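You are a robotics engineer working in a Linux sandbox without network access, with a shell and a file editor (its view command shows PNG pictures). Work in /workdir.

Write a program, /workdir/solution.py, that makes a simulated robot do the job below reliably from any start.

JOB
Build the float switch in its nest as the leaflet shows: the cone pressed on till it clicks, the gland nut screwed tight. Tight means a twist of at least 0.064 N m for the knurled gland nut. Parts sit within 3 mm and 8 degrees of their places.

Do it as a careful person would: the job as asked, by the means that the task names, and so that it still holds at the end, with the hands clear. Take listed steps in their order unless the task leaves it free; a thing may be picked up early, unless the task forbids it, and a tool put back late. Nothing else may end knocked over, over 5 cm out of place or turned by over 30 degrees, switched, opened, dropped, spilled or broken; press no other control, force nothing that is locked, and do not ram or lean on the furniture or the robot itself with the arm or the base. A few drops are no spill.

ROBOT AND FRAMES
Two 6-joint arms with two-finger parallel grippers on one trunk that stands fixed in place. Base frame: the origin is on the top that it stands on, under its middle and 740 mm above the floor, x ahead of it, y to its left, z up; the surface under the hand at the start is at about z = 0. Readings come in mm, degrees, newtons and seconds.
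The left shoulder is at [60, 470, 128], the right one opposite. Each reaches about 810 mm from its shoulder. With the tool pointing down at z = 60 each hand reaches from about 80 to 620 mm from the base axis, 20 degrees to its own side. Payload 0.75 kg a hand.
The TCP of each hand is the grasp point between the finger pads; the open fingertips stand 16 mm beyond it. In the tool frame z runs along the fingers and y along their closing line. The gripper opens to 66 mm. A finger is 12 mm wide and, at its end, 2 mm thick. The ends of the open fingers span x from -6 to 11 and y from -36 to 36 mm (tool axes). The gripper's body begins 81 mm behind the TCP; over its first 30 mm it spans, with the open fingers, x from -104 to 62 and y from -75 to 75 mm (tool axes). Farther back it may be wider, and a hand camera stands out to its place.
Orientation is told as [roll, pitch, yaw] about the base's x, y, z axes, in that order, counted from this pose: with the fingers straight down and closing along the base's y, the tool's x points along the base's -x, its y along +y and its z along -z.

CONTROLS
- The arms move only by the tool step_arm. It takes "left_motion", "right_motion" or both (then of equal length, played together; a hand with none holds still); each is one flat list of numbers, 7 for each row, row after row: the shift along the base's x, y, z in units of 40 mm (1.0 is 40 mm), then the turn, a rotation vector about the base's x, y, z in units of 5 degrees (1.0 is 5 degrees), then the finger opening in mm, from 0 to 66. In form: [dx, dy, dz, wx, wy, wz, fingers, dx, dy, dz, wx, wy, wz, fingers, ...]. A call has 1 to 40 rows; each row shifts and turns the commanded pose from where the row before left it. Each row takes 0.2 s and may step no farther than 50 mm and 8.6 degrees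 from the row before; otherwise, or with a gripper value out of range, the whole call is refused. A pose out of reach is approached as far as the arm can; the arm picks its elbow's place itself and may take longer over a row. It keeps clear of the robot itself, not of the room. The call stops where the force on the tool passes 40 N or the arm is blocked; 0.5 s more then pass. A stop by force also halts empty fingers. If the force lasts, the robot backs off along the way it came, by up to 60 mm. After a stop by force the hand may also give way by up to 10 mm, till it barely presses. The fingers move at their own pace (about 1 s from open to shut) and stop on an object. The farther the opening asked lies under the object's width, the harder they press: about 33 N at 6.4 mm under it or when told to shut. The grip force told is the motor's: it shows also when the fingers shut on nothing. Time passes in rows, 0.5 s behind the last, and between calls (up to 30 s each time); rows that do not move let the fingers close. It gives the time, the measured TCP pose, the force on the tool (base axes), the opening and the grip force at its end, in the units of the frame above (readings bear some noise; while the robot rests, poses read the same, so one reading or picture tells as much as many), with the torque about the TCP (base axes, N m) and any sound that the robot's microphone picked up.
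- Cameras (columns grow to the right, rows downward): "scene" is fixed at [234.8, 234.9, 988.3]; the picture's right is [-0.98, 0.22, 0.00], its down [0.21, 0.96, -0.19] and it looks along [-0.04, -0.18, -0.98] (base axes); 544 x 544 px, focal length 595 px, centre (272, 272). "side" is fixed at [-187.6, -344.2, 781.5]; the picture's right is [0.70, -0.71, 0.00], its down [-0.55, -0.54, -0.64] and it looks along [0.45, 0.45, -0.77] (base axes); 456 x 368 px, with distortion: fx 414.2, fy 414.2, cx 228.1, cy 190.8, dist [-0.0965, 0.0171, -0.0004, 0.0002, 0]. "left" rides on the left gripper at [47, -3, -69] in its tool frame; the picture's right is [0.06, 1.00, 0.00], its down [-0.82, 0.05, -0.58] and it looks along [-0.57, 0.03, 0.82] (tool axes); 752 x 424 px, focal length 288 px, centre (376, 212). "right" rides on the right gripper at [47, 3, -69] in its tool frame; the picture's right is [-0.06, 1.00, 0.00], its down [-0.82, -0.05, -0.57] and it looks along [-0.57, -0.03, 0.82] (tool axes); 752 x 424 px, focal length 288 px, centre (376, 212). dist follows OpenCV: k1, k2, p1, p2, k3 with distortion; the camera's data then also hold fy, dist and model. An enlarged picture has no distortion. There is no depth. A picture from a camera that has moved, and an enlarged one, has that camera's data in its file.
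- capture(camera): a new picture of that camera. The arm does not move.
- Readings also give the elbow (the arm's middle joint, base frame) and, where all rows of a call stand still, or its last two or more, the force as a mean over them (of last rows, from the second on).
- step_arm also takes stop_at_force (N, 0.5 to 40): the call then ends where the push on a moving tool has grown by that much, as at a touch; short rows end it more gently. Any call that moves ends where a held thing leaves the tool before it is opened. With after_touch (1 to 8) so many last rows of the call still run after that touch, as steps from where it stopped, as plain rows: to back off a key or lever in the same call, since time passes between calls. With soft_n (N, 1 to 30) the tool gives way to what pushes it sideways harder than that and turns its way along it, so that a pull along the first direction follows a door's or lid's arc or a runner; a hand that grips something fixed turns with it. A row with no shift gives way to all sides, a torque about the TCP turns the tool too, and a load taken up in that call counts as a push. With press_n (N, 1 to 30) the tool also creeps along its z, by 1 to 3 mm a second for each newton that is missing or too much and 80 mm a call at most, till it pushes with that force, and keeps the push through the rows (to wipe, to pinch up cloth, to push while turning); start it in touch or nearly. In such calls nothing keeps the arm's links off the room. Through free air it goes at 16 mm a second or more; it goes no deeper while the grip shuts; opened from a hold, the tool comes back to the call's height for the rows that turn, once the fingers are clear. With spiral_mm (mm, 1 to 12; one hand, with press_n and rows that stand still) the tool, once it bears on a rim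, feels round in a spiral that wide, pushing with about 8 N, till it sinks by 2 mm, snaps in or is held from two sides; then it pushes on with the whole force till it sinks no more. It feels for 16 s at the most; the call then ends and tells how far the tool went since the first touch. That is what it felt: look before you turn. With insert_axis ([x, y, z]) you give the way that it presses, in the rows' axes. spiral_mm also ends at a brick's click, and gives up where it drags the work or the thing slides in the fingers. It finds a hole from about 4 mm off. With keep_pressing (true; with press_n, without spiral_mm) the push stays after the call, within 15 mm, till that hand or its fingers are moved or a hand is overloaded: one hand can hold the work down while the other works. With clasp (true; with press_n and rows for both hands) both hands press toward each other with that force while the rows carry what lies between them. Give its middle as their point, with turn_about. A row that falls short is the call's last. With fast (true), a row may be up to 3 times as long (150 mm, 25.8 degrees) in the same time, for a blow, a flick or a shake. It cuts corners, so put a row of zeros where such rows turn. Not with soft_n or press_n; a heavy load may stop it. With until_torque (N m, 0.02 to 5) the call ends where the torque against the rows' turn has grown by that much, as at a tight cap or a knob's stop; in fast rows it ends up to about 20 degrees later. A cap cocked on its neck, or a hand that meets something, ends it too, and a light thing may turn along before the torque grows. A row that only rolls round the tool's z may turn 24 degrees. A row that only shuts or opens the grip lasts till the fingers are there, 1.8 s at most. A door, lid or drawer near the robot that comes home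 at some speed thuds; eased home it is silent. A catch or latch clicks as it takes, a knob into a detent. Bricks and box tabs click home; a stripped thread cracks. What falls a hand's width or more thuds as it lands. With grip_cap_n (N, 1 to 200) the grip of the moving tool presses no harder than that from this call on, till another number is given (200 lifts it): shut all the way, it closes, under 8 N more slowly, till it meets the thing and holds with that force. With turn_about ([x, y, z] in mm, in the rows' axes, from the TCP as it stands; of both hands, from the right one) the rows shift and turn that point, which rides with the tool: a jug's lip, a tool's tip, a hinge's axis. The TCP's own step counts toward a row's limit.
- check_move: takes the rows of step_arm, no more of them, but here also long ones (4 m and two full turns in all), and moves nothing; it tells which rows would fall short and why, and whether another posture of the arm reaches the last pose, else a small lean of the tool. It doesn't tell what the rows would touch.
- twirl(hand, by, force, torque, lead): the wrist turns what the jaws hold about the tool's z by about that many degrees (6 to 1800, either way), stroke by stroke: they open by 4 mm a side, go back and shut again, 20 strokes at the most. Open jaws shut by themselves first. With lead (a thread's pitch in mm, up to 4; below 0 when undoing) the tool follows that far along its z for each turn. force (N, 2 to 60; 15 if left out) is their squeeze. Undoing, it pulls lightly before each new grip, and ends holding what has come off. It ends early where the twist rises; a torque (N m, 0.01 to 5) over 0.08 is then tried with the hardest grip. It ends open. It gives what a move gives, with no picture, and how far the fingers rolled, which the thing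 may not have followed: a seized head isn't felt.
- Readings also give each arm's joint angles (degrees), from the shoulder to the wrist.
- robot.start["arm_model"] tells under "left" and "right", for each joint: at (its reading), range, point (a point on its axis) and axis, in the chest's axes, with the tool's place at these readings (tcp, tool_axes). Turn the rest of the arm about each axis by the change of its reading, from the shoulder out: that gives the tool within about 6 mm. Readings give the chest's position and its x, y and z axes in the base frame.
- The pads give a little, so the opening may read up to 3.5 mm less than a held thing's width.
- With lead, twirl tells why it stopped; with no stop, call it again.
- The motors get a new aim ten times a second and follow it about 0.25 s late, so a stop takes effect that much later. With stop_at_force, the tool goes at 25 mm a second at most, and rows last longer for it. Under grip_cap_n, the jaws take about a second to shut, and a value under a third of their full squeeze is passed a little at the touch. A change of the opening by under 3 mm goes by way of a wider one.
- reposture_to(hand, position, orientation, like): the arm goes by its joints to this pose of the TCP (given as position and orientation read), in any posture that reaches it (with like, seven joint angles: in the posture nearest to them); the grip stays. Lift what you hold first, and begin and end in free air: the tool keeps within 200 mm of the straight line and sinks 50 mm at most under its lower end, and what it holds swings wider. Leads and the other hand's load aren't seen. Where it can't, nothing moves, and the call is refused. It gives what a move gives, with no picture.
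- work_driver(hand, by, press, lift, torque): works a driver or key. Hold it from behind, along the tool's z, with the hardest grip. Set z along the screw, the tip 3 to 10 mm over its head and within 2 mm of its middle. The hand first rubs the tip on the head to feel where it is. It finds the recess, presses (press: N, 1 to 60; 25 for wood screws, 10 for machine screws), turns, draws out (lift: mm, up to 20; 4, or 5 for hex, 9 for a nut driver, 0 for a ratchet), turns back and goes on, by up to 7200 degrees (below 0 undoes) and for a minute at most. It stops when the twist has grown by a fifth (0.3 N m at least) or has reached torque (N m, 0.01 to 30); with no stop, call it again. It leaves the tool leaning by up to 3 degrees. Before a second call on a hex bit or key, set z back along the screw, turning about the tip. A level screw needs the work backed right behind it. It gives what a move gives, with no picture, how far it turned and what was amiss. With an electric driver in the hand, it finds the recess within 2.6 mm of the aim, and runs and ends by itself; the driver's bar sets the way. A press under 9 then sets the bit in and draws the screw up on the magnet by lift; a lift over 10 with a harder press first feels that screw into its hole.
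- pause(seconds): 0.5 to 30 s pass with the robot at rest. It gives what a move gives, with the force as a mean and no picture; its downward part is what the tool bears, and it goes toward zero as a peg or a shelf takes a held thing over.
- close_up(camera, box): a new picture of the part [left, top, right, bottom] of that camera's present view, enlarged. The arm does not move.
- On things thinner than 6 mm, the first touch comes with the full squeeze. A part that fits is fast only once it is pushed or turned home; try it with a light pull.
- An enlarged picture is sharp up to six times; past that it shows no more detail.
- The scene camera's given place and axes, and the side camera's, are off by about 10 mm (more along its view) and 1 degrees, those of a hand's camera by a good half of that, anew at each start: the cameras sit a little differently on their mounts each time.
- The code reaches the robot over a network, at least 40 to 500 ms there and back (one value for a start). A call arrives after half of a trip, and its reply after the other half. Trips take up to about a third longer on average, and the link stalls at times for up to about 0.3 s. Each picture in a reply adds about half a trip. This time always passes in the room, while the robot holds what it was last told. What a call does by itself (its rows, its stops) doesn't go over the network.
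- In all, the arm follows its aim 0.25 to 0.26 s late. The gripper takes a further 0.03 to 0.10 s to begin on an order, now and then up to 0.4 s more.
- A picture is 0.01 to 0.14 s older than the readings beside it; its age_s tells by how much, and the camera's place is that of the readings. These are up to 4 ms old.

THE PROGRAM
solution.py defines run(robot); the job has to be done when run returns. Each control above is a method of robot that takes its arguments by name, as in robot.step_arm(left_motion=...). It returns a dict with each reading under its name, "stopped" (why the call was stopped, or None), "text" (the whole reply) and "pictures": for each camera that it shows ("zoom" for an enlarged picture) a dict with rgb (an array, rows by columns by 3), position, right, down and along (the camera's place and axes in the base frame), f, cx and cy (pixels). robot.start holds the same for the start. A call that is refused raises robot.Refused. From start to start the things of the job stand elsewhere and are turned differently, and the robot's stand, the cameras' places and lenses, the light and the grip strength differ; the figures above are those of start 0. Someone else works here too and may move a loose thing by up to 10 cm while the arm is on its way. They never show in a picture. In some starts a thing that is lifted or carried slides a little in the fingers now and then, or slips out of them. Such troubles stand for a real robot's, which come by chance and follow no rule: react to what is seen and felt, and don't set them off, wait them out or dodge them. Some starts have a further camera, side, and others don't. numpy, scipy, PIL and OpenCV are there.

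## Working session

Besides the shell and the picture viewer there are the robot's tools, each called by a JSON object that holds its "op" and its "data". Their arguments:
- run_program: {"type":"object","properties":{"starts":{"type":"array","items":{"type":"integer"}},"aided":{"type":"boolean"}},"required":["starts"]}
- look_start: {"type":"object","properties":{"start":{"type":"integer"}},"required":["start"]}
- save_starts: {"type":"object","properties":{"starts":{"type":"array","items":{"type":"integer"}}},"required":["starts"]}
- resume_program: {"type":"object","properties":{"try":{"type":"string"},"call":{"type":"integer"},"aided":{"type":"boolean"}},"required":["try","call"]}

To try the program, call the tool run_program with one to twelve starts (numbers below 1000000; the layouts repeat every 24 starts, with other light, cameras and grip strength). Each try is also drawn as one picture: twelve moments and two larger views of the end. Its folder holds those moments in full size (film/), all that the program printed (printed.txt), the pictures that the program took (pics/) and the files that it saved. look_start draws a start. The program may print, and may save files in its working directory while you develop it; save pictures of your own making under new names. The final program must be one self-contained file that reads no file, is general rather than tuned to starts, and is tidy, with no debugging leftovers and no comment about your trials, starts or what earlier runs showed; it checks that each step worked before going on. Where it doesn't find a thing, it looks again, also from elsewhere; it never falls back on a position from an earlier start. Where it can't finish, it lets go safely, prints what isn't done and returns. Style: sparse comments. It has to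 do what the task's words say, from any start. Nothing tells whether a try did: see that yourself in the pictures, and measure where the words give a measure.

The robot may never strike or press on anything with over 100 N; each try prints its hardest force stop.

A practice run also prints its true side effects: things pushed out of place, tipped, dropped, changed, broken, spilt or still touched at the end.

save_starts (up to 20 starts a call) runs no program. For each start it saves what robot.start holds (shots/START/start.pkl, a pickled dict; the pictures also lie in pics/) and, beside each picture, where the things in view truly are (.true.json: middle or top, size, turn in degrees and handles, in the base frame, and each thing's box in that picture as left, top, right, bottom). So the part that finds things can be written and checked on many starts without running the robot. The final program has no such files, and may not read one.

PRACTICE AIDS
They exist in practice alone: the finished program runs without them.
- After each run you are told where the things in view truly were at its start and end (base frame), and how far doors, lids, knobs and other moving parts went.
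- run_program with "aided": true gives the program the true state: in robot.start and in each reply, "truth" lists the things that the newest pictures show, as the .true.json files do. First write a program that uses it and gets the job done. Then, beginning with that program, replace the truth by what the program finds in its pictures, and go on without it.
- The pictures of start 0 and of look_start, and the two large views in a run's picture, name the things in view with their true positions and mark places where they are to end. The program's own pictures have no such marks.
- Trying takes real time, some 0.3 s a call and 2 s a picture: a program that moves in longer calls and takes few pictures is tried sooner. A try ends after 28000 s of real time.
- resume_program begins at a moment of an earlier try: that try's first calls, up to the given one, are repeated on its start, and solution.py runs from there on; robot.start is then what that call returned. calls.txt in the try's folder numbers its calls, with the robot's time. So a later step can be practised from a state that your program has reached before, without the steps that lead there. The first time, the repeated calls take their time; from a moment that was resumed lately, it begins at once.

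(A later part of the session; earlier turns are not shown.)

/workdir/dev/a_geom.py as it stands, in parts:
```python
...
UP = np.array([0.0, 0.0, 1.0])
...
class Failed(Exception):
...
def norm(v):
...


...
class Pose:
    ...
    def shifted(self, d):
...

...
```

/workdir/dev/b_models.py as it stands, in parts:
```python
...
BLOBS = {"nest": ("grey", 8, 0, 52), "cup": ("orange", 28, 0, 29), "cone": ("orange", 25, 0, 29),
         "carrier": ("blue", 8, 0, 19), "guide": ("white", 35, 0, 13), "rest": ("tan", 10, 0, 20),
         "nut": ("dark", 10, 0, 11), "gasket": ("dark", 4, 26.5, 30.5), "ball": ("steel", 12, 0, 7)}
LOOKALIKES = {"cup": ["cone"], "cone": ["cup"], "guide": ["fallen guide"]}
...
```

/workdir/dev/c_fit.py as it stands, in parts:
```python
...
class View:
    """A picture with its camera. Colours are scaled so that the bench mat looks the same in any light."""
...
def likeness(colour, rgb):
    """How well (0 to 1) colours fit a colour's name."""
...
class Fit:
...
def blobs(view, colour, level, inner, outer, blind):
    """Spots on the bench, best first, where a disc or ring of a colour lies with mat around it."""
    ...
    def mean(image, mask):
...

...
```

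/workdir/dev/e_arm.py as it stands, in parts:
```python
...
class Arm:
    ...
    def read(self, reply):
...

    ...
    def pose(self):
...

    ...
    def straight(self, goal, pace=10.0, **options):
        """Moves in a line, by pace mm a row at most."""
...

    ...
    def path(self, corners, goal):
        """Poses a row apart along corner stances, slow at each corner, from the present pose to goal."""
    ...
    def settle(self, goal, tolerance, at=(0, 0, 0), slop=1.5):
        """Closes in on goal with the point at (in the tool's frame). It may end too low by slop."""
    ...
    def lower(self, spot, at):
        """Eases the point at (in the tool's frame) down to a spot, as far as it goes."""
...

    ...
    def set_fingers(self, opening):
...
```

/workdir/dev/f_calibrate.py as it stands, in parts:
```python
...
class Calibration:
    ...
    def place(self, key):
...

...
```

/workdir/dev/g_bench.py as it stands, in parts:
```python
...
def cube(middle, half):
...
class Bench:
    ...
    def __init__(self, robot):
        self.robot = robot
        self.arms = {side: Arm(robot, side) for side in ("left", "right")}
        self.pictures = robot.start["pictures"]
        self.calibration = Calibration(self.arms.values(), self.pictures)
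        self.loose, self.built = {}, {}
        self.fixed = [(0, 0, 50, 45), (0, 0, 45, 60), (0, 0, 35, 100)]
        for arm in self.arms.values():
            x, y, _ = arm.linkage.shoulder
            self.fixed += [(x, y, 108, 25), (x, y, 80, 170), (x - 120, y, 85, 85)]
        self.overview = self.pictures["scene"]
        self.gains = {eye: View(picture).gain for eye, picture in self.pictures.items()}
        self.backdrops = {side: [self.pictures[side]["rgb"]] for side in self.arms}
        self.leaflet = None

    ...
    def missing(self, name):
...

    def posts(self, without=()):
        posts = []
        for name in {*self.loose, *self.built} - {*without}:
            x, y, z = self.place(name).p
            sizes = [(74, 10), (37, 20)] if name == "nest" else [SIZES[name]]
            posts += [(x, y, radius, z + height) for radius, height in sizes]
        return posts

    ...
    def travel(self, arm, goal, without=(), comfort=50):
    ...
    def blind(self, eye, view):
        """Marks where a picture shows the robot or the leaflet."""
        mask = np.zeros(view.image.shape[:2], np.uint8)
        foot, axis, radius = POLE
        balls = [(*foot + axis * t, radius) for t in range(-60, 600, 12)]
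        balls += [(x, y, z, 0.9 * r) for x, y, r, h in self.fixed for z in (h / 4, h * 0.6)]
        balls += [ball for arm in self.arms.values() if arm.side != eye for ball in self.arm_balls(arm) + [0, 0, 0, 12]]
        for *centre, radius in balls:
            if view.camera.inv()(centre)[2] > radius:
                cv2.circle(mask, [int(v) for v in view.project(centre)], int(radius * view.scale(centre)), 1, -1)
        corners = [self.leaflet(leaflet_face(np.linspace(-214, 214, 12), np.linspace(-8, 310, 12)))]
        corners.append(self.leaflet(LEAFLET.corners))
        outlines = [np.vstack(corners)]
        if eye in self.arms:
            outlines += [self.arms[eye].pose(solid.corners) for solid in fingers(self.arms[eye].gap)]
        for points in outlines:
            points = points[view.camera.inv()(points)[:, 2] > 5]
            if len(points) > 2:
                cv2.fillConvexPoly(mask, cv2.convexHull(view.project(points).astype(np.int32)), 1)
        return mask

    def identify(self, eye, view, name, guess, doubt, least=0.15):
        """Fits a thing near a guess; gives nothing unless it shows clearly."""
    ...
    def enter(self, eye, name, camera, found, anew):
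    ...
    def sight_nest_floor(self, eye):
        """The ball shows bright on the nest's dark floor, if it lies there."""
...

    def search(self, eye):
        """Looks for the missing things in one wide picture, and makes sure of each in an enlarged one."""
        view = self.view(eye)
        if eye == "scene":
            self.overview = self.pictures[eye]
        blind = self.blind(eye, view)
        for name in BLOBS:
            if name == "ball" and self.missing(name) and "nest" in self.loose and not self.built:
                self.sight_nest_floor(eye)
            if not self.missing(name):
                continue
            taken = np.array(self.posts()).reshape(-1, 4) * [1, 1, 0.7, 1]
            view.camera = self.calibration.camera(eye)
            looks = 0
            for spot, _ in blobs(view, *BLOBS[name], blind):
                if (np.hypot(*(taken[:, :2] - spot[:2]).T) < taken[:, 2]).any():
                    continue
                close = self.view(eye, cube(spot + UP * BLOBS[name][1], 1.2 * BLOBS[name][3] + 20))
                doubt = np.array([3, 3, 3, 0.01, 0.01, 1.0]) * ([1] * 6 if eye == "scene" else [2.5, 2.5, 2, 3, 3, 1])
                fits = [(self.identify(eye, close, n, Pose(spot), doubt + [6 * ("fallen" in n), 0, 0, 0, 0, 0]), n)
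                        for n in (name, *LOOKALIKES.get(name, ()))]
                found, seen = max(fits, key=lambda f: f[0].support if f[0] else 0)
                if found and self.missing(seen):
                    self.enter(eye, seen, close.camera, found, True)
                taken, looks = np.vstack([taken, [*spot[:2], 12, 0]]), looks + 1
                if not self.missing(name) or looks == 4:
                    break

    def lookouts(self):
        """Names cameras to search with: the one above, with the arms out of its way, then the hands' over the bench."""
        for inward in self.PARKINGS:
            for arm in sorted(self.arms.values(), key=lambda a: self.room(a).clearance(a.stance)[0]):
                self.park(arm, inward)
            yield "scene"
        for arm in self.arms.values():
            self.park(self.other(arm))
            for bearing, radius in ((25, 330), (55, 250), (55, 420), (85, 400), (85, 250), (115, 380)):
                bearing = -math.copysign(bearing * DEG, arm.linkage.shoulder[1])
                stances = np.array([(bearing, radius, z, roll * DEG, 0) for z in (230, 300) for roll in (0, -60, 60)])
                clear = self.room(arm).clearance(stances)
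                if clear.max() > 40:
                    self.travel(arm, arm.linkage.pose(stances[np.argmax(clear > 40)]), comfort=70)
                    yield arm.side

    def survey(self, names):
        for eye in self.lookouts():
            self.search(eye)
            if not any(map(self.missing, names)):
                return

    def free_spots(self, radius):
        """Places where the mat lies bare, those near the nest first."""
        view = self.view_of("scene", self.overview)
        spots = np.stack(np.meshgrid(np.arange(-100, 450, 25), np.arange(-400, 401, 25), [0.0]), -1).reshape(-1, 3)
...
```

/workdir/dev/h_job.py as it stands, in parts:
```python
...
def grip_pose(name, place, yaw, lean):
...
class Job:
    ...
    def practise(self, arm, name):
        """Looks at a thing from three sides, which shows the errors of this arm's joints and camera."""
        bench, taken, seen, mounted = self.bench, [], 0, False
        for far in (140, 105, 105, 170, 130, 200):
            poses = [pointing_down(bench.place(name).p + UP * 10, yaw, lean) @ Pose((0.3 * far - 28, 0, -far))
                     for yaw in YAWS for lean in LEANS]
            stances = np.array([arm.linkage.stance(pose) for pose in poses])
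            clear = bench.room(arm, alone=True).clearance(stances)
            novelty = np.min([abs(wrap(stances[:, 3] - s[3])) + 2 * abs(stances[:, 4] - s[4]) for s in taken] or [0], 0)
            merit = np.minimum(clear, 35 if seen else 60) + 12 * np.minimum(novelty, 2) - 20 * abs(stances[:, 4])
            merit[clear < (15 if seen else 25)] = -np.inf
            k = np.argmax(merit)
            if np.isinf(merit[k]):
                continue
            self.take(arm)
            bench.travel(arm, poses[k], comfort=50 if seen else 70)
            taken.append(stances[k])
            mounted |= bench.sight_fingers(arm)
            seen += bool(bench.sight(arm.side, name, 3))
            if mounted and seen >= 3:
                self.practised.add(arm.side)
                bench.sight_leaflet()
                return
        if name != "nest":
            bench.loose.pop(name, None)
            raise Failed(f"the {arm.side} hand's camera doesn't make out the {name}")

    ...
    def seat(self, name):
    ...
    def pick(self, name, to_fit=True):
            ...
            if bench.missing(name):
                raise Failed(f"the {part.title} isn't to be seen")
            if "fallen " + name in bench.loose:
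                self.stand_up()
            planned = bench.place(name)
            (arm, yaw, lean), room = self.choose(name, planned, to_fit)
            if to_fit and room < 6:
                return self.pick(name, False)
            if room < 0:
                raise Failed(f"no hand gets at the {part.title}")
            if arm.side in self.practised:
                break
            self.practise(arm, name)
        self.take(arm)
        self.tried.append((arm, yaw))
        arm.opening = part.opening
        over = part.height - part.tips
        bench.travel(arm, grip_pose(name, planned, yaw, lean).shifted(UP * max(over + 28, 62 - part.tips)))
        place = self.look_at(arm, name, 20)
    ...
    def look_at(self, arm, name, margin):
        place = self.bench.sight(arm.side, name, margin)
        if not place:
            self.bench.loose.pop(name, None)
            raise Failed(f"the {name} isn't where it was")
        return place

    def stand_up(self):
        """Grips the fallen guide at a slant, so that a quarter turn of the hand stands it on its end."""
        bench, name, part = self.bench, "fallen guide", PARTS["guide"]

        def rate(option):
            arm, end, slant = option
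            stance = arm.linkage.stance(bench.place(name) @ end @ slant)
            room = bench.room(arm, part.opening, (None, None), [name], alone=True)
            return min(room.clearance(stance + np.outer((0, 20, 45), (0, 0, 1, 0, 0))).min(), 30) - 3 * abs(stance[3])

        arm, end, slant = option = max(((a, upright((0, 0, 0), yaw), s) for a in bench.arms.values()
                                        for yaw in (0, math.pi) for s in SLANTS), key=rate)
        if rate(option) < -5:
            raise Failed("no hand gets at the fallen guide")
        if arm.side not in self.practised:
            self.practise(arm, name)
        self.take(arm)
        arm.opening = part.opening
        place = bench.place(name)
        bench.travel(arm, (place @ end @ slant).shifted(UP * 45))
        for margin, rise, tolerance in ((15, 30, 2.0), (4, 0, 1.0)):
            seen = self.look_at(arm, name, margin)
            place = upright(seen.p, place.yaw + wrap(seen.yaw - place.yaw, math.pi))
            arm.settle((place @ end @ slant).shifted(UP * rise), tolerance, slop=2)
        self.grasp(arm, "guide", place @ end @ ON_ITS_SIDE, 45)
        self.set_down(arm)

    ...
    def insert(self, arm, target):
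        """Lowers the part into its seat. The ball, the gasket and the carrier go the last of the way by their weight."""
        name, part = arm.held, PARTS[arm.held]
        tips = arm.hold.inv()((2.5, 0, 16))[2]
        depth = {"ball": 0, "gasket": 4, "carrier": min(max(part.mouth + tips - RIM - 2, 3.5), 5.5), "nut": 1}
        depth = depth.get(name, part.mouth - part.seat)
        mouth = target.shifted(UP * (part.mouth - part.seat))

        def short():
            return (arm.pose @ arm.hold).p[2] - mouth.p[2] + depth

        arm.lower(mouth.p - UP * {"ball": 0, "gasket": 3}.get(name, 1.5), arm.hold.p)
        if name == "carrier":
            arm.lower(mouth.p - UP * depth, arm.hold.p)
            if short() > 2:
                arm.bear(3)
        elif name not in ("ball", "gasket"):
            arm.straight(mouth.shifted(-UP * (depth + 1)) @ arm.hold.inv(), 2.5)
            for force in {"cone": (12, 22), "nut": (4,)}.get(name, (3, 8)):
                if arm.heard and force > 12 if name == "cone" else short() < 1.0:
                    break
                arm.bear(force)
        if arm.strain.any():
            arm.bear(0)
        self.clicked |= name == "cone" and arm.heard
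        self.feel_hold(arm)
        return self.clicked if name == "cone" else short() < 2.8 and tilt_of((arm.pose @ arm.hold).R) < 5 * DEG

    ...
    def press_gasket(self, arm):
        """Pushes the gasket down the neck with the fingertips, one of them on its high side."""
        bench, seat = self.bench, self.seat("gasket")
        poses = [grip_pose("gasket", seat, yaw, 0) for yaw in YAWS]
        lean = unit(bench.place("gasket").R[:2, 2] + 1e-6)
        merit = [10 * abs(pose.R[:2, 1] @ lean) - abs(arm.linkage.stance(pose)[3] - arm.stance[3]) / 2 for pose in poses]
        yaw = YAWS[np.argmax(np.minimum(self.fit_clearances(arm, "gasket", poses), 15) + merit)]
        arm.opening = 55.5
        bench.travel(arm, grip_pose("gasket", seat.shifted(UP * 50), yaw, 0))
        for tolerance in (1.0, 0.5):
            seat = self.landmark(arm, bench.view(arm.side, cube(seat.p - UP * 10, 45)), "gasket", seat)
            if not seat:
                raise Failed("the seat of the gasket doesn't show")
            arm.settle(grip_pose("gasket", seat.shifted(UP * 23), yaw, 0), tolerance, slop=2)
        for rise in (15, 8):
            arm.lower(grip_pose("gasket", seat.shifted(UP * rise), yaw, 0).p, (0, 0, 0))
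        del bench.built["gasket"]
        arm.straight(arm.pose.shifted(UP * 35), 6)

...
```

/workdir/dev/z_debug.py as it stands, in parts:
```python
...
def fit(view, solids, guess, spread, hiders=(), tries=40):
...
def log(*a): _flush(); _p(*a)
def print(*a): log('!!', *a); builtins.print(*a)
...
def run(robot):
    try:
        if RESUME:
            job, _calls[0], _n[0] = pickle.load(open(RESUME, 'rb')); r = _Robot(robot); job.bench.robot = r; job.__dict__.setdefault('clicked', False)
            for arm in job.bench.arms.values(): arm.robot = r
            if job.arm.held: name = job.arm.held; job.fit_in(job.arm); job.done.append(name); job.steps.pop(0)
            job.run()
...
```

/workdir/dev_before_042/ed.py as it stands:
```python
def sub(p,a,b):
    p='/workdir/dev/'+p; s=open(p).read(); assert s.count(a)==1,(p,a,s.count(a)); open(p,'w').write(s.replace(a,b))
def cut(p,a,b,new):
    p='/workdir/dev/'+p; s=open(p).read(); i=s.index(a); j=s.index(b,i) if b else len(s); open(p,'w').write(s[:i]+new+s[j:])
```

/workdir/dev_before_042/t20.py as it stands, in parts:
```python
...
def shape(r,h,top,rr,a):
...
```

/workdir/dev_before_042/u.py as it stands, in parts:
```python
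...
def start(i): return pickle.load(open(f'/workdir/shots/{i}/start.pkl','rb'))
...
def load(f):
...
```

View /workdir/pics/a.png

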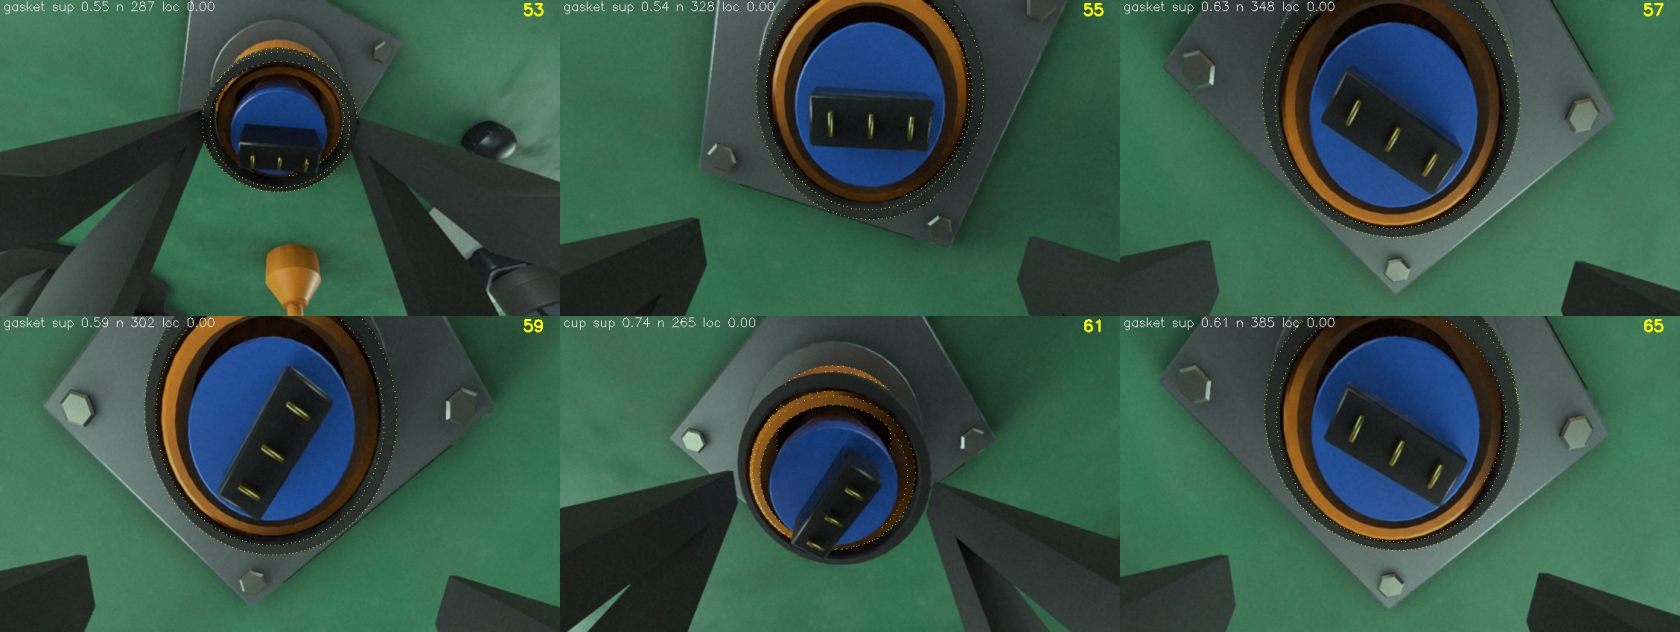

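```bash
cd /workdir; grep -l "gasket doesn't sit\|hangs askew" runs/*/printed.txt; python3 - <<'E'
import re,glob
out=[]
for f in sorted(glob.glob('/workdir/runs/04[1467]*/log.txt')):
    t=open(f).read()
    i=t.find('== (gasket)')
    if i<0: continue
    m=re.search(r'insert\(\w+, \[(.*?)\]\) -> (\w+).*?foot \[(.*?)\] tilt \[(.*?)\]',t[i:])
    if m:
        s=[float(v) for v in m[1].split()]; p=[float(v) for v in m[3].split()]; tl=[float(v) for v in m[4].split()]
        out.append(f"{f.split('/')[-2][-3:]}:{m[2][0]} d{s[2]+15.8-p[2]:.1f} o{((s[0]-p[0])**2+(s[1]-p[1])**2)**.5:.1f} t{(tl[0]**2+tl[1]**2)**.5:.0f}")
print(' | '.join(out))
E
grep "^turn_nut" runs/047_start402/log.txt | cut -c1-120 | tail -22; grep "\] carrier sup" runs/047_start402/log.txt | tail -2;  grep "\] nest sup" runs/047_start402/log.txt | tail -1
```

```text
runs/034_start8/printed.txt
runs/039_start22/printed.txt
runs/047_start410/printed.txt
t48:T d4.7 o0.6 t1 | t49:T d4.1 o0.6 t2 | t50:T d4.6 o0.1 t1 | t55:T d4.3 o0.4 t0 | t57:T d4.6 o0.5 t2 | t59:T d4.7 o0.4 t1 | t63:T d4.8 o0.7 t1 | t66:T d2.7 o0.8 t0 | t68:T d2.9 o0.4 t1 | t10:T d4.1 o0.6 t1 | t51:T d3.1 o0.4 t1 | t53:T d3.8 o0.5 t2 | t54:T d1.5 o0.3 t1 | t56:T d5.4 o0.8 t2 | t57:T d3.7 o0.3 t2 | t58:F d1.0 o0.4 t0 | t59:T d3.1 o1.0 t1 | t60:T d3.6 o1.2 t1 | t61:T d3.5 o0.3 t1 | t63:T d4.2 o0.7 t1 | t19:T d3.4 o0.3 t1 | 302:T d3.7 o0.6 t1 | 305:T d4.5 o0.1 t0 | 307:T d3.3 o0.4 t1 | t62:T d2.6 o0.9 t1 | t64:T d5.4 o1.1 t1 | t65:T d4.0 o0.2 t1 | t67:T d5.0 o0.7 t1 | t69:T d2.9 o1.1 t1 | t70:T d3.9 o0.8 t0 | t71:T d4.1 o0.4 t1 | t72:T d5.6 o0.1 t0 | 400:T d3.3 o0.6 t1 | 402:T d4.2 o0.5 t0 | 403:T d4.7 o0.4 t2 | 404:T d2.3 o0.7 t1 | 405:T d2.1 o0.6 t1 | 406:T d3.4 o0.4 t1 | 407:T d4.6 o0.7 t1 | 408:T d3.6 o0.7 t1 | 409:T d2.3 o0.7 t0 | 410:T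 d2.0 o0.7 t1
turn_nut(left, 37.26, 0.37, 0.07, 0.28) -> False turned 229 #227(+2) t421
turn_nut(left, 33.26, 0.37, 0.07, 0.28) -> False turned 459 #237(+2) t440
turn_nut(left, 29.26, 0.37, 0.07, 0.28) -> False turned 688 #247(+2) t461
turn_nut(left, 25.26, 0.37, 0.07, 0.28) -> False turned 917 #256(+2) t478
turn_nut(left, 21.26, 0.37, 0.07, 0.28) -> False turned 1146 #266(+2) t498
turn_nut(left, 17.26, 0.37, 0.07, 0.28) -> False turned 1375 #281(+2) t524
turn_nut(left, 13.26, 0.37, 0.07, 0.28) -> False turned 1605 #288(+2) t540
turn_nut(left, 9.26, 0.37, 0.07, 0.28) -> False turned 1833 #295(+2) t555
turn_nut(left, 5.26, 0.37, 0.07, 0.28) -> False turned 2062 #301(+2) t569
turn_nut(left, 1.27, 0.37, 0.07, 0.28) -> False turned 2134 #309(+2) t585
turn_nut(left, 0.11, 0.06, 0.11) -> False turned 2140 #317(+2) t598
turn_nut(left, 0.11, 0.06, 0.11) -> False turned 2146 #319(+2) t601
turn_nut(left, 0.11, 0.06, 0.11) -> False turned 2151 #321(+2) t604
turn_nut(left, 0.11, 0.06, 0.11) -> False turned 2156 #323(+2) t606
turn_nut(left, 0.11, 0.06, 0.11) -> False turned 2162 #325(+2) t610
turn_nut(left, 0.11, 0.06, 0.11) -> False turned 2167 #327(+2) t612
turn_nut(left, 0.11, 0.06, 0.11) -> False turned 2172 #329(+2) t615
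turn_nut(left, 0.11, 0.06, 0.11) -> False turned 2178 #331(+2) t618
turn_nut(left, 0.11, 0.06, 0.11) -> False turned 2182 #337(+2) t629
turn_nut(left, 0.11, 0.06, 0.11) -> True turned 2185 #339(+2) t632
turn_nut(left, 0.11, 0.06, 0.11) -> True turned 2190 #341(+2) t635
turn_nut(left, 2.97, 0.37, 0.22, 0) -> False turned 2360 #349(+2) t647
   [46] carrier sup 0.66 n 202 loc 0.00 at [ 2.   -0.14 19.39] tilt [-0.14 -0.24] yaw 88
   [48] carrier sup 0.82 n 199 loc 0.00 at [ 98.46 -30.79  54.31] tilt [-0.14  0.11] yaw 106
   [61] nest sup 0.84 n 160 loc 0.00 at [ 99.77 -30.23  -0.13] tilt [ 0.04 -0.02] yaw 90
```

```bash
cd /workdir; cp -r dev dev_before_048 2>/dev/null; python3 - <<'E'
exec(open('/workdir/dev/ed.py').read())
# gasket
sub('h_job.py','''        arm.opening = 55.5
        bench.travel(arm, grip_pose("gasket", seat.shifted(UP * 50), yaw, 0))''','''        arm.opening = 51.8
        bench.travel(arm, grip_pose("gasket", seat.shifted(UP * 50), yaw, 0))''')
sub('h_job.py','''            arm.settle(grip_pose("gasket", seat.shifted(UP * 23), yaw, 0), tolerance, slop=2)
        for rise in (15, 8):
            arm.lower(grip_pose("gasket", seat.shifted(UP * rise), yaw, 0).p, (0, 0, 0))
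''','''            arm.settle(grip_pose("gasket", seat.shifted(UP * 26), yaw, 0), tolerance, slop=2)
        arm.lower(grip_pose("gasket", seat.shifted(UP * 14.5), yaw, 0).p, (0, 0, 0))
        arm.set_fingers(55.5)  # from here on they pass beside the neck
        arm.lower(grip_pose("gasket", seat.shifted(UP * 8), yaw, 0).p, (0, 0, 0))
''')
sub('h_job.py','''        elif name not in ("ball", "gasket"):
            arm.straight(mouth''','''        elif name == "gasket":
            if short() < 2.8:
                arm.lower(mouth.p - UP * 11.5, arm.hold.p)
        elif name != "ball":
            arm.straight(mouth''')
# search
sub('g_bench.py','''        self.loose, self.built = {}, {}
''','''        self.loose, self.built, self.doubted = {}, {}, []
''')
sub('g_bench.py','''    def posts(self, without=()):''','''    def forget(self, name):
        """Gives up a loose thing's place. The search passes that spot over, till nothing else is left."""
        if name in self.loose:
            self.doubted.append((name, self.place(name).p))
            del self.loose[name]

    def posts(self, without=()):''')
sub('g_bench.py','''        """Marks where a picture shows the robot or the leaflet."""
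        mask = np.zeros(view.image.shape[:2], np.uint8)
''','''        """Marks where a picture shows the robot, the leaflet or the room beyond the bench."""
        mask = np.ones(view.image.shape[:2], np.uint8)
        mat = cv2.findNonZero(cv2.erode(np.uint8(likeness("mat", view.image) > 0.5), np.ones((5, 5), np.uint8)))
        if mat is not None:
            cv2.fillConvexPoly(mask, cv2.convexHull(mat), 0)
''')
cut('g_bench.py','    def search(self, eye):','    def lookouts(self):','''    def examine(self, eye, name, spot):
        """Tells, by an enlarged picture, what stands at a spot: its name, the camera and the fit."""
        close = self.view(eye, cube(spot + UP * BLOBS[name][1], 1.2 * BLOBS[name][3] + 20))
        doubt = np.array([3, 3, 3, 0.01, 0.01, 1.0]) * ([1] * 6 if eye == "scene" else [2.5, 2.5, 2, 3, 3, 1])
        fits = [(self.identify(eye, close, n, Pose(spot), doubt + [6 * ("fallen" in n), 0, 0, 0, 0, 0]), n)
                for n in (name, *LOOKALIKES.get(name, ()))]
        found, seen = max(fits, key=lambda f: f[0].support if f[0] else 0)
        if found and not any(n == seen and norm((p - found.pose.p)[:2]) < 15 for n, p in self.doubted):
            return seen, close.camera, found

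    def search(self, eye):
        """Looks for the missing things in one wide picture, and takes for each the spot that bears it out best."""
        view = self.view(eye)
        if eye == "scene":
            self.overview = self.pictures[eye]
        blind = self.blind(eye, view)
        for name in BLOBS:
            if name == "ball" and self.missing(name) and "nest" in self.loose and not self.built:
                self.sight_nest_floor(eye)
            if not self.missing(name):
                continue
            taken = np.array(self.posts()).reshape(-1, 4) * [1, 1, 0.7, 1]
            view.camera = self.calibration.camera(eye)
            finds, looks = [], 0
            for spot, _ in blobs(view, *BLOBS[name], blind):
                if (np.hypot(*(taken[:, :2] - spot[:2]).T) < taken[:, 2]).any():
                    continue
                finds += filter(None, [self.examine(eye, name, spot)])
                taken, looks = np.vstack([taken, [*spot[:2], 12, 0]]), looks + 1
                if looks == 4 or any(seen.endswith(name) and found.support > 0.45 for seen, _, found in finds):
                    break
            for seen, camera, found in sorted(finds, key=lambda find: -find[2].support):
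                if self.missing(seen.split()[-1]):
                    self.enter(eye, seen, camera, found, True)

''')
sub('g_bench.py','''            if not any(map(self.missing, names)):
                return
''','''            if not any(map(self.missing, names)):
                return
        if self.doubted:
            self.doubted = []
            self.survey(names)
''')
sub('h_job.py','''            bench.loose.pop(name, None)
            raise Failed(f"the {arm.side} hand's camera doesn't''','''            bench.forget(name)
            raise Failed(f"the {arm.side} hand's camera doesn't''')
sub('h_job.py','''            self.bench.loose.pop(name, None)
            raise Failed(f"the {name} isn't where it was")''','''            self.bench.forget(name)
            raise Failed(f"the {name} isn't where it was")''')
sub('h_job.py','''            if room < 0:
                raise Failed(f"no hand''','''            if room < 0:
                bench.forget(name)
                raise Failed(f"no hand''')
sub('h_job.py','''        if rate(option) < -5:
            raise''','''        if rate(option) < -5:
            bench.forget(name)
            raise''')
sub('z_debug.py',"job.__dict__.setdefault('clicked', False)","job.__dict__.setdefault('clicked', False); job.bench.__dict__.setdefault('doubted', [])")
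E
cat dev/f_calibrate.py; ls runs/047_start410/state_*; grep "fallen guide sup" runs/043_start52/log.txt | cut -c1-100; cat dev/build.py
```

```text
# ---------------------------------------------------------------- self-calibration

class Calibration:
    """Fits the cameras' places, the joints' zero offsets and the things' places to all sightings so far."""
    FLOOR = {"scene": (0.7, 0.7, 3, 0.01, 0.01, 0.005), "hand": (0.6, 0.6, 0.8, 0.005, 0.005, 0.005),
             "fingers": (0.2, 0.2, 0.4, 0.004, 0.004, 0.004)}

    def __init__(self, arms, pictures):
        self.arms = {arm.side: arm for arm in arms}
        self.told = {"scene": View.told_camera(pictures["scene"])}
        self.values, self.spreads, self.slots, self.sightings = np.zeros(0), np.zeros(0), {}, []
        self.add("scene", np.zeros(6), [10, 10, 15] + [1.0 * DEG] * 3)
        for arm in arms:
            self.told[arm.side] = arm.told.inv() @ View.told_camera(pictures[arm.side])
            self.add(arm.side, np.zeros(6), [5] * 3 + [0.6 * DEG] * 3)
            self.add((arm.side, "joints"), np.zeros(6), [2.0 * DEG] * 6)

    def add(self, key, values, spreads):
        self.slots[key] = slice(len(self.values), len(self.values) + len(values))
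        self.values, self.spreads = np.r_[self.values, values], np.r_[self.spreads, spreads]
        self.covariance = np.diag(self.spreads ** 2)

    def mount(self, eye):
        return self.told[eye].moved(self.values[self.slots[eye]])

    def camera(self, eye):
        return self.mount(eye) if eye == "scene" else self.arms[eye].pose @ self.mount(eye)

    def place(self, key):
        if key not in self.slots:
            return Pose()
        x, y, yaw = self.values[self.slots[key]]
        return upright((x, y, 0), yaw)

    def linearise(self, eye, q, key, relative):
        """A sighting's misfit, and how that changes with the values."""
        J = np.zeros((6, len(self.values)))
        tool = Pose()
        if q is not None:
            tool, axes, places = self.arms[eye].linkage.chain(q + self.values[self.slots[eye, "joints"]])
        camera = tool @ self.mount(eye)
        seen = camera @ relative
        J[:, self.slots[eye]] = np.block([[tool.R, np.cross(tool.R.T, seen.p - camera.p).T], [np.zeros((3, 3)), tool.R]])
        if q is not None:
            J[:, self.slots[eye, "joints"]] = np.hstack([np.cross(axes, seen.p - places), axes]).T
        place = self.place(key)
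        if key in self.slots:
            J[[0, 1, 5], self.slots[key]] = -np.eye(3)
        if key not in ("nest", "fingers"):
            place, J[5] = upright(place.p, seen.yaw), 0
        return place.to(seen), J

    def doubt(self, eye, key):
        """How far from its place (3 shifts, 3 turns) a thing may show in a camera."""
        q = None if eye == "scene" else self.arms[eye].q
        _, J = self.linearise(eye, q, key, self.camera(eye).inv() @ self.place(key))
        return np.sqrt(np.diag(J @ self.covariance @ J.T) + np.square(self.FLOOR["hand"]))

    def note(self, eye, key, camera, found):
        """Adds a sighting. That of the fingers is made in the tool's frame, and takes the place of an older one."""
        kind = "scene" if eye == "scene" else "fingers" if key == "fingers" else "hand"
        self.sightings = [s for s in self.sightings if not (s[0] == eye and s[2] == key == "fingers")]
        if key not in self.slots and key not in ("fingers", "mast"):
            self.add(key, [*found.pose.p[:2], found.pose.yaw], [np.inf] * 3)
        noise = np.linalg.inv(found.information + np.diag([1e-4] * 3 + [1.0] * 3)) + np.diag(np.square(self.FLOOR[kind]))
        q = self.arms[eye].q if kind == "hand" else None
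        self.sightings.append((eye, q, key, camera.inv() @ found.pose, np.linalg.inv(noise)))
        for step in range(5):
            H, pull = np.diag(self.spreads ** -2.0 + 1e-9), -self.values / self.spreads ** 2
            for k, (*sighting, weight) in enumerate(self.sightings):
                misfit, J = self.linearise(*sighting)
                if step or k + 1 < len(self.sightings):
                    weight = weight / (1 + misfit @ weight @ misfit / 20)
                H += J.T @ weight @ J
                pull -= J.T @ weight @ misfit
            self.covariance = np.linalg.inv(H)
            self.values = self.values + self.covariance @ pull
        for side, arm in self.arms.items():
            arm.offsets = self.values[self.slots[side, "joints"]]


runs/047_start410/state_108.pkl
runs/047_start410/state_118.pkl
runs/047_start410/state_134.pkl
runs/047_start410/state_143.pkl
runs/047_start410/state_166.pkl
runs/047_start410/state_188.pkl
runs/047_start410/state_210.pkl
runs/047_start410/state_239.pkl
runs/047_start410/state_263.pkl
runs/047_start410/state_34.pkl
runs/047_start410/state_44.pkl
runs/047_start410/state_58.pkl
runs/047_start410/state_70.pkl
runs/047_start410/state_83.pkl
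runs/047_start410/state_96.pkl
   [33] fallen guide sup 0.79 n 174 loc 0.84 at [ 57.18 179.7    1.55] tilt [-0.05 -0.  ] yaw -5
   [34] fallen guide sup 0.81 n 157 loc 0.92 at [ 60.1  180.07   0.63] tilt [-0.15  0.02] yaw -5
   [35] fallen guide sup 0.84 n 220 loc 0.93 at [ 60.16 179.66   0.53] tilt [-0.37  0.05] yaw -5
import glob,sys
extra=[a for a in sys.argv[1:] if a.endswith('.py')]
parts=sorted(glob.glob('/workdir/dev/[a-h]_*.py'))+['/workdir/dev/'+a for a in extra]
text='\n\n\n'.join(open(p).read().strip('\n') for p in parts)+'\n'
rest=[a for a in sys.argv[1:] if not a.endswith('.py')]
if rest: text=text.replace('RESUME = None', f"RESUME = '/workdir/runs/{rest[0]}/state_{rest[1]}.pkl'")
open('/workdir/solution.py','w').write(text)
```

```bash
cd /workdir; python3 - <<'E'
exec(open('/workdir/dev/ed.py').read())
sub('g_bench.py','''        fits = [(self.identify(eye, close, n, Pose(spot), doubt + [6 * ("fallen" in n), 0, 0, 0, 0, 0]), n)
                for n in (name, *LOOKALIKES.get(name, ()))]
''','''        fits = [(self.identify(eye, close, n, Pose(spot), doubt + [6, 0, 0, 0, 0, 0], 0.3) if "fallen" in n else
                 self.identify(eye, close, n, Pose(spot), doubt), n) for n in (name, *LOOKALIKES.get(name, ()))]
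''')
E
cat dev/u.py | head -30; cat dev/lib.py | head -20
cat > dev/t23.py <<'E'
import sys; sys.path.insert(0,'/workdir/dev')
exec(open('/workdir/dev/lib.py').read())
import pickle,glob,json,os
for d in sorted(glob.glob('/workdir/shots/*')):
    s=pickle.load(open(d+'/start.pkl','rb'))
    v=View(s['pictures']['scene'])
    mask=np.ones(v.image.shape[:2],np.uint8)
    mat=cv2.findNonZero(cv2.erode(np.uint8(likeness("mat", v.image) > 0.5), np.ones((5, 5), np.uint8)))
    cv2.fillConvexPoly(mask, cv2.convexHull(mat), 0)
    t=json.load(open(glob.glob(d+'/pics/*scene.true.json')[0]))
    t=t if isinstance(t,list) else t.get('things',t)
    bad=[]
    for th in t:
        l,tp,r,b=[int(x) for x in th['box']]
        m=mask[max(tp,0):b,max(l,0):r].mean()
        if m>0 and 'leaflet' not in th['name']: bad.append((th['name'],round(m,2)))
    print(os.path.basename(d),f'{mask.mean():.2f}',bad,end=' | ')
E
python3 dev/t23.py
```

```text
import cv2,pickle,numpy as np,json,glob,os
def proj(c,P):
    d=np.array(P,float)-c['position']; z=d@np.array(c['along']); x=d@np.array(c['right'])/z; y=d@np.array(c['down'])/z
    if 'dist' in c:
        k=c['dist']; r2=x*x+y*y; s=1+k[0]*r2+k[1]*r2*r2; x,y=x*s,y*s
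    return np.stack([c['cx']+c['f']*x,c['cy']+c['f']*y],-1)
def ip(p): return tuple(int(round(v)) for v in p)
def start(i): return pickle.load(open(f'/workdir/shots/{i}/start.pkl','rb'))
def truth(i):
    T={}
    for f in glob.glob(f'/workdir/shots/{i}/pics/*.true.json'):
        for t in json.load(open(f))['things']: T[t['name']]=t
    return T
def load(f):
    c=json.load(open(f[:-4]+'.json'))
    for k in ('position','right','down','along'): c[k]=np.array(c[k],float)
    c['rgb']=cv2.imread(f)[:,:,::-1].copy()
    return c
def sheet(ims,cols,w,path):
    ims=[cv2.resize(i,(w,int(round(i.shape[0]*w/i.shape[1]))),interpolation=cv2.INTER_AREA if i.shape[1]>w else cv2.INTER_CUBIC) for i in ims]
    rows=[]
    for k in range(0,len(ims),cols):
        r=ims[k:k+cols]; h=max(i.shape[0] for i in r)
        r=[np.pad(i,((0,h-i.shape[0]),(0,0),(0,0))) for i in r]
        r+= [np.zeros((h,w,3),np.uint8)]*(cols-len(r))
        rows.append(np.hstack(r))
    cv2.imwrite(path,np.vstack(rows))
def last(n=0): return sorted(glob.glob('/workdir/runs/*'))[-1-n]
import glob,sys
sys.path.insert(0,'/workdir/dev')
from u import *
for f in sorted(glob.glob('/workdir/dev/[a-h]_*.py')): exec(compile(open(f).read(),f,'exec'))
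np.set_printoptions(precision=2,suppress=True,linewidth=200)
def draw(view,things,hiders=(),im=None,col=(0,255,255),k=1,sp=5.0):
    if im is None: im=cv2.resize(np.clip(view.image[:,:,::-1],0,255).astype(np.uint8),None,fx=k,fy=k,interpolation=cv2.INTER_CUBIC)
    for i,(s,p) in enumerate(things):
        e=visible_edges(view,s,p,list(hiders)+[t for j,t in enumerate(things) if j!=i],sp)
        for u in e[1]:
            x,y=ip((u+.5)*k-.5); im[max(y,0):y+1+(k>1),max(x,0):x+1+(k>1)]=col
    return im
import types
_mod=sys.modules['sol']=types.ModuleType('sol')
for _k,_v in list(globals().items()):
    if isinstance(_v,type): setattr(_mod,_k,_v)
class _Robot: pass
_mod._Robot=_Robot
def state(run,n): return pickle.load(open(f'/workdir/runs/{run}/state_{n}.pkl','rb'))[0]
def view_at(bench,eye,path):
0 0.20 [] | Traceback (most recent call last):
  File "/workdir/dev/t23.py", line 14, in <module>
    l,tp,r,b=[int(x) for x in th['box']]
                              ~~^^^^^^^
KeyError: 'box'
```

```bash
cd /workdir; sed -i "s/        l,tp,r,b=\[int(x) for x in th\['box'\]\]/        if 'box' not in th: continue\n        l,tp,r,b=[int(x) for x in th['box']]/" dev/t23.py; python3 dev/t23.py; python3 dev/build.py z_debug.py 047_start410 166
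```

```text
0 0.20 [] | 1 0.23 [] | 10 0.12 [] | 100 0.16 [] | 11 0.24 [] | 12 0.19 [] | 124 0.20 [] | 13 0.22 [] | 14 0.11 [] | 15 0.30 [] | 16 0.12 [] | 17 0.17 [] | 18 0.24 [] | 19 0.10 [] | 2 0.08 [] | 20 0.35 [] | 21 0.43 [] | 22 0.11 [] | 23 0.16 [] | 28 0.30 [] | 3 0.21 [] | 300 0.22 [] | 301 0.23 [] | 302 0.22 [] | 303 0.16 [] | 304 0.07 [] | 305 0.30 [] | 306 0.27 [] | 307 0.12 [] | 308 0.29 [] | 309 0.16 [] | 310 0.20 [] | 311 0.06 [] | 312 0.11 [] | 313 0.26 [] | 314 0.12 [] | 315 0.27 [] | 316 0.30 [] | 317 0.05 [] | 318 0.19 [] | 4 0.30 [] | 5 0.24 [] | 52 0.32 [] | 6 0.13 [] | 62 0.15 [] | 7 0.25 [] | 76 0.23 [] | 8 0.27 [] | 9 0.19 [] | 
```

{"op": "resume_program", "data": {"try": "047_start410", "call": 166}}

```text
start 410: the program ran to its end; ended at 590 s after 182 calls; force stops 0; side effects: none; picture: runs/048_start410/film.png
truly, at the start (base frame, mm): float cup middle [253.0, 269.0, 25.0], turned 128.0 degrees; ball guide middle [229.0, 423.0, 25.0], turned -123.0 degrees; steel ball middle [212.0, 292.0, 10.0], turned -10.0 degrees; microswitch carrier middle [273.0, 378.0, 13.0], turned -13.0 degrees; float gasket middle [130.0, 229.0, 4.0], turned 150.0 degrees; float cone middle [6.0, 195.0, 30.0], turned -67.0 degrees; knurled gland nut middle [103.0, 4.0, 11.0], turned -49.0 degrees; leaflet middle [362.0, -52.0, 133.0], turned -149.0 degrees; ball rest middle [332.0, 332.0, 6.0], turned -135.0 degrees
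truly, at the end (base frame, mm): float cup middle [198.0, 127.0, 33.0], turned 96.0 degrees; ball guide middle [198.0, 127.0, 36.0], turned 174.0 degrees; steel ball middle [198.0, 127.0, 21.0], turned -41.0 degrees; microswitch carrier middle [198.0, 127.0, 66.0], turned -132.0 degrees; float gasket middle [197.0, 128.0, 46.0], turned 141.0 degrees; float cone middle [198.0, 127.0, 80.0], turned -51.0 degrees; knurled gland nut middle [198.0, 127.0, 111.0], turned -42.0 degrees; ball rest middle [332.0, 332.0, 6.0], turned -135.0 degrees
```

```bash
cd /workdir; python3 dev/build.py z_debug.py
```

```text
(no output)
```

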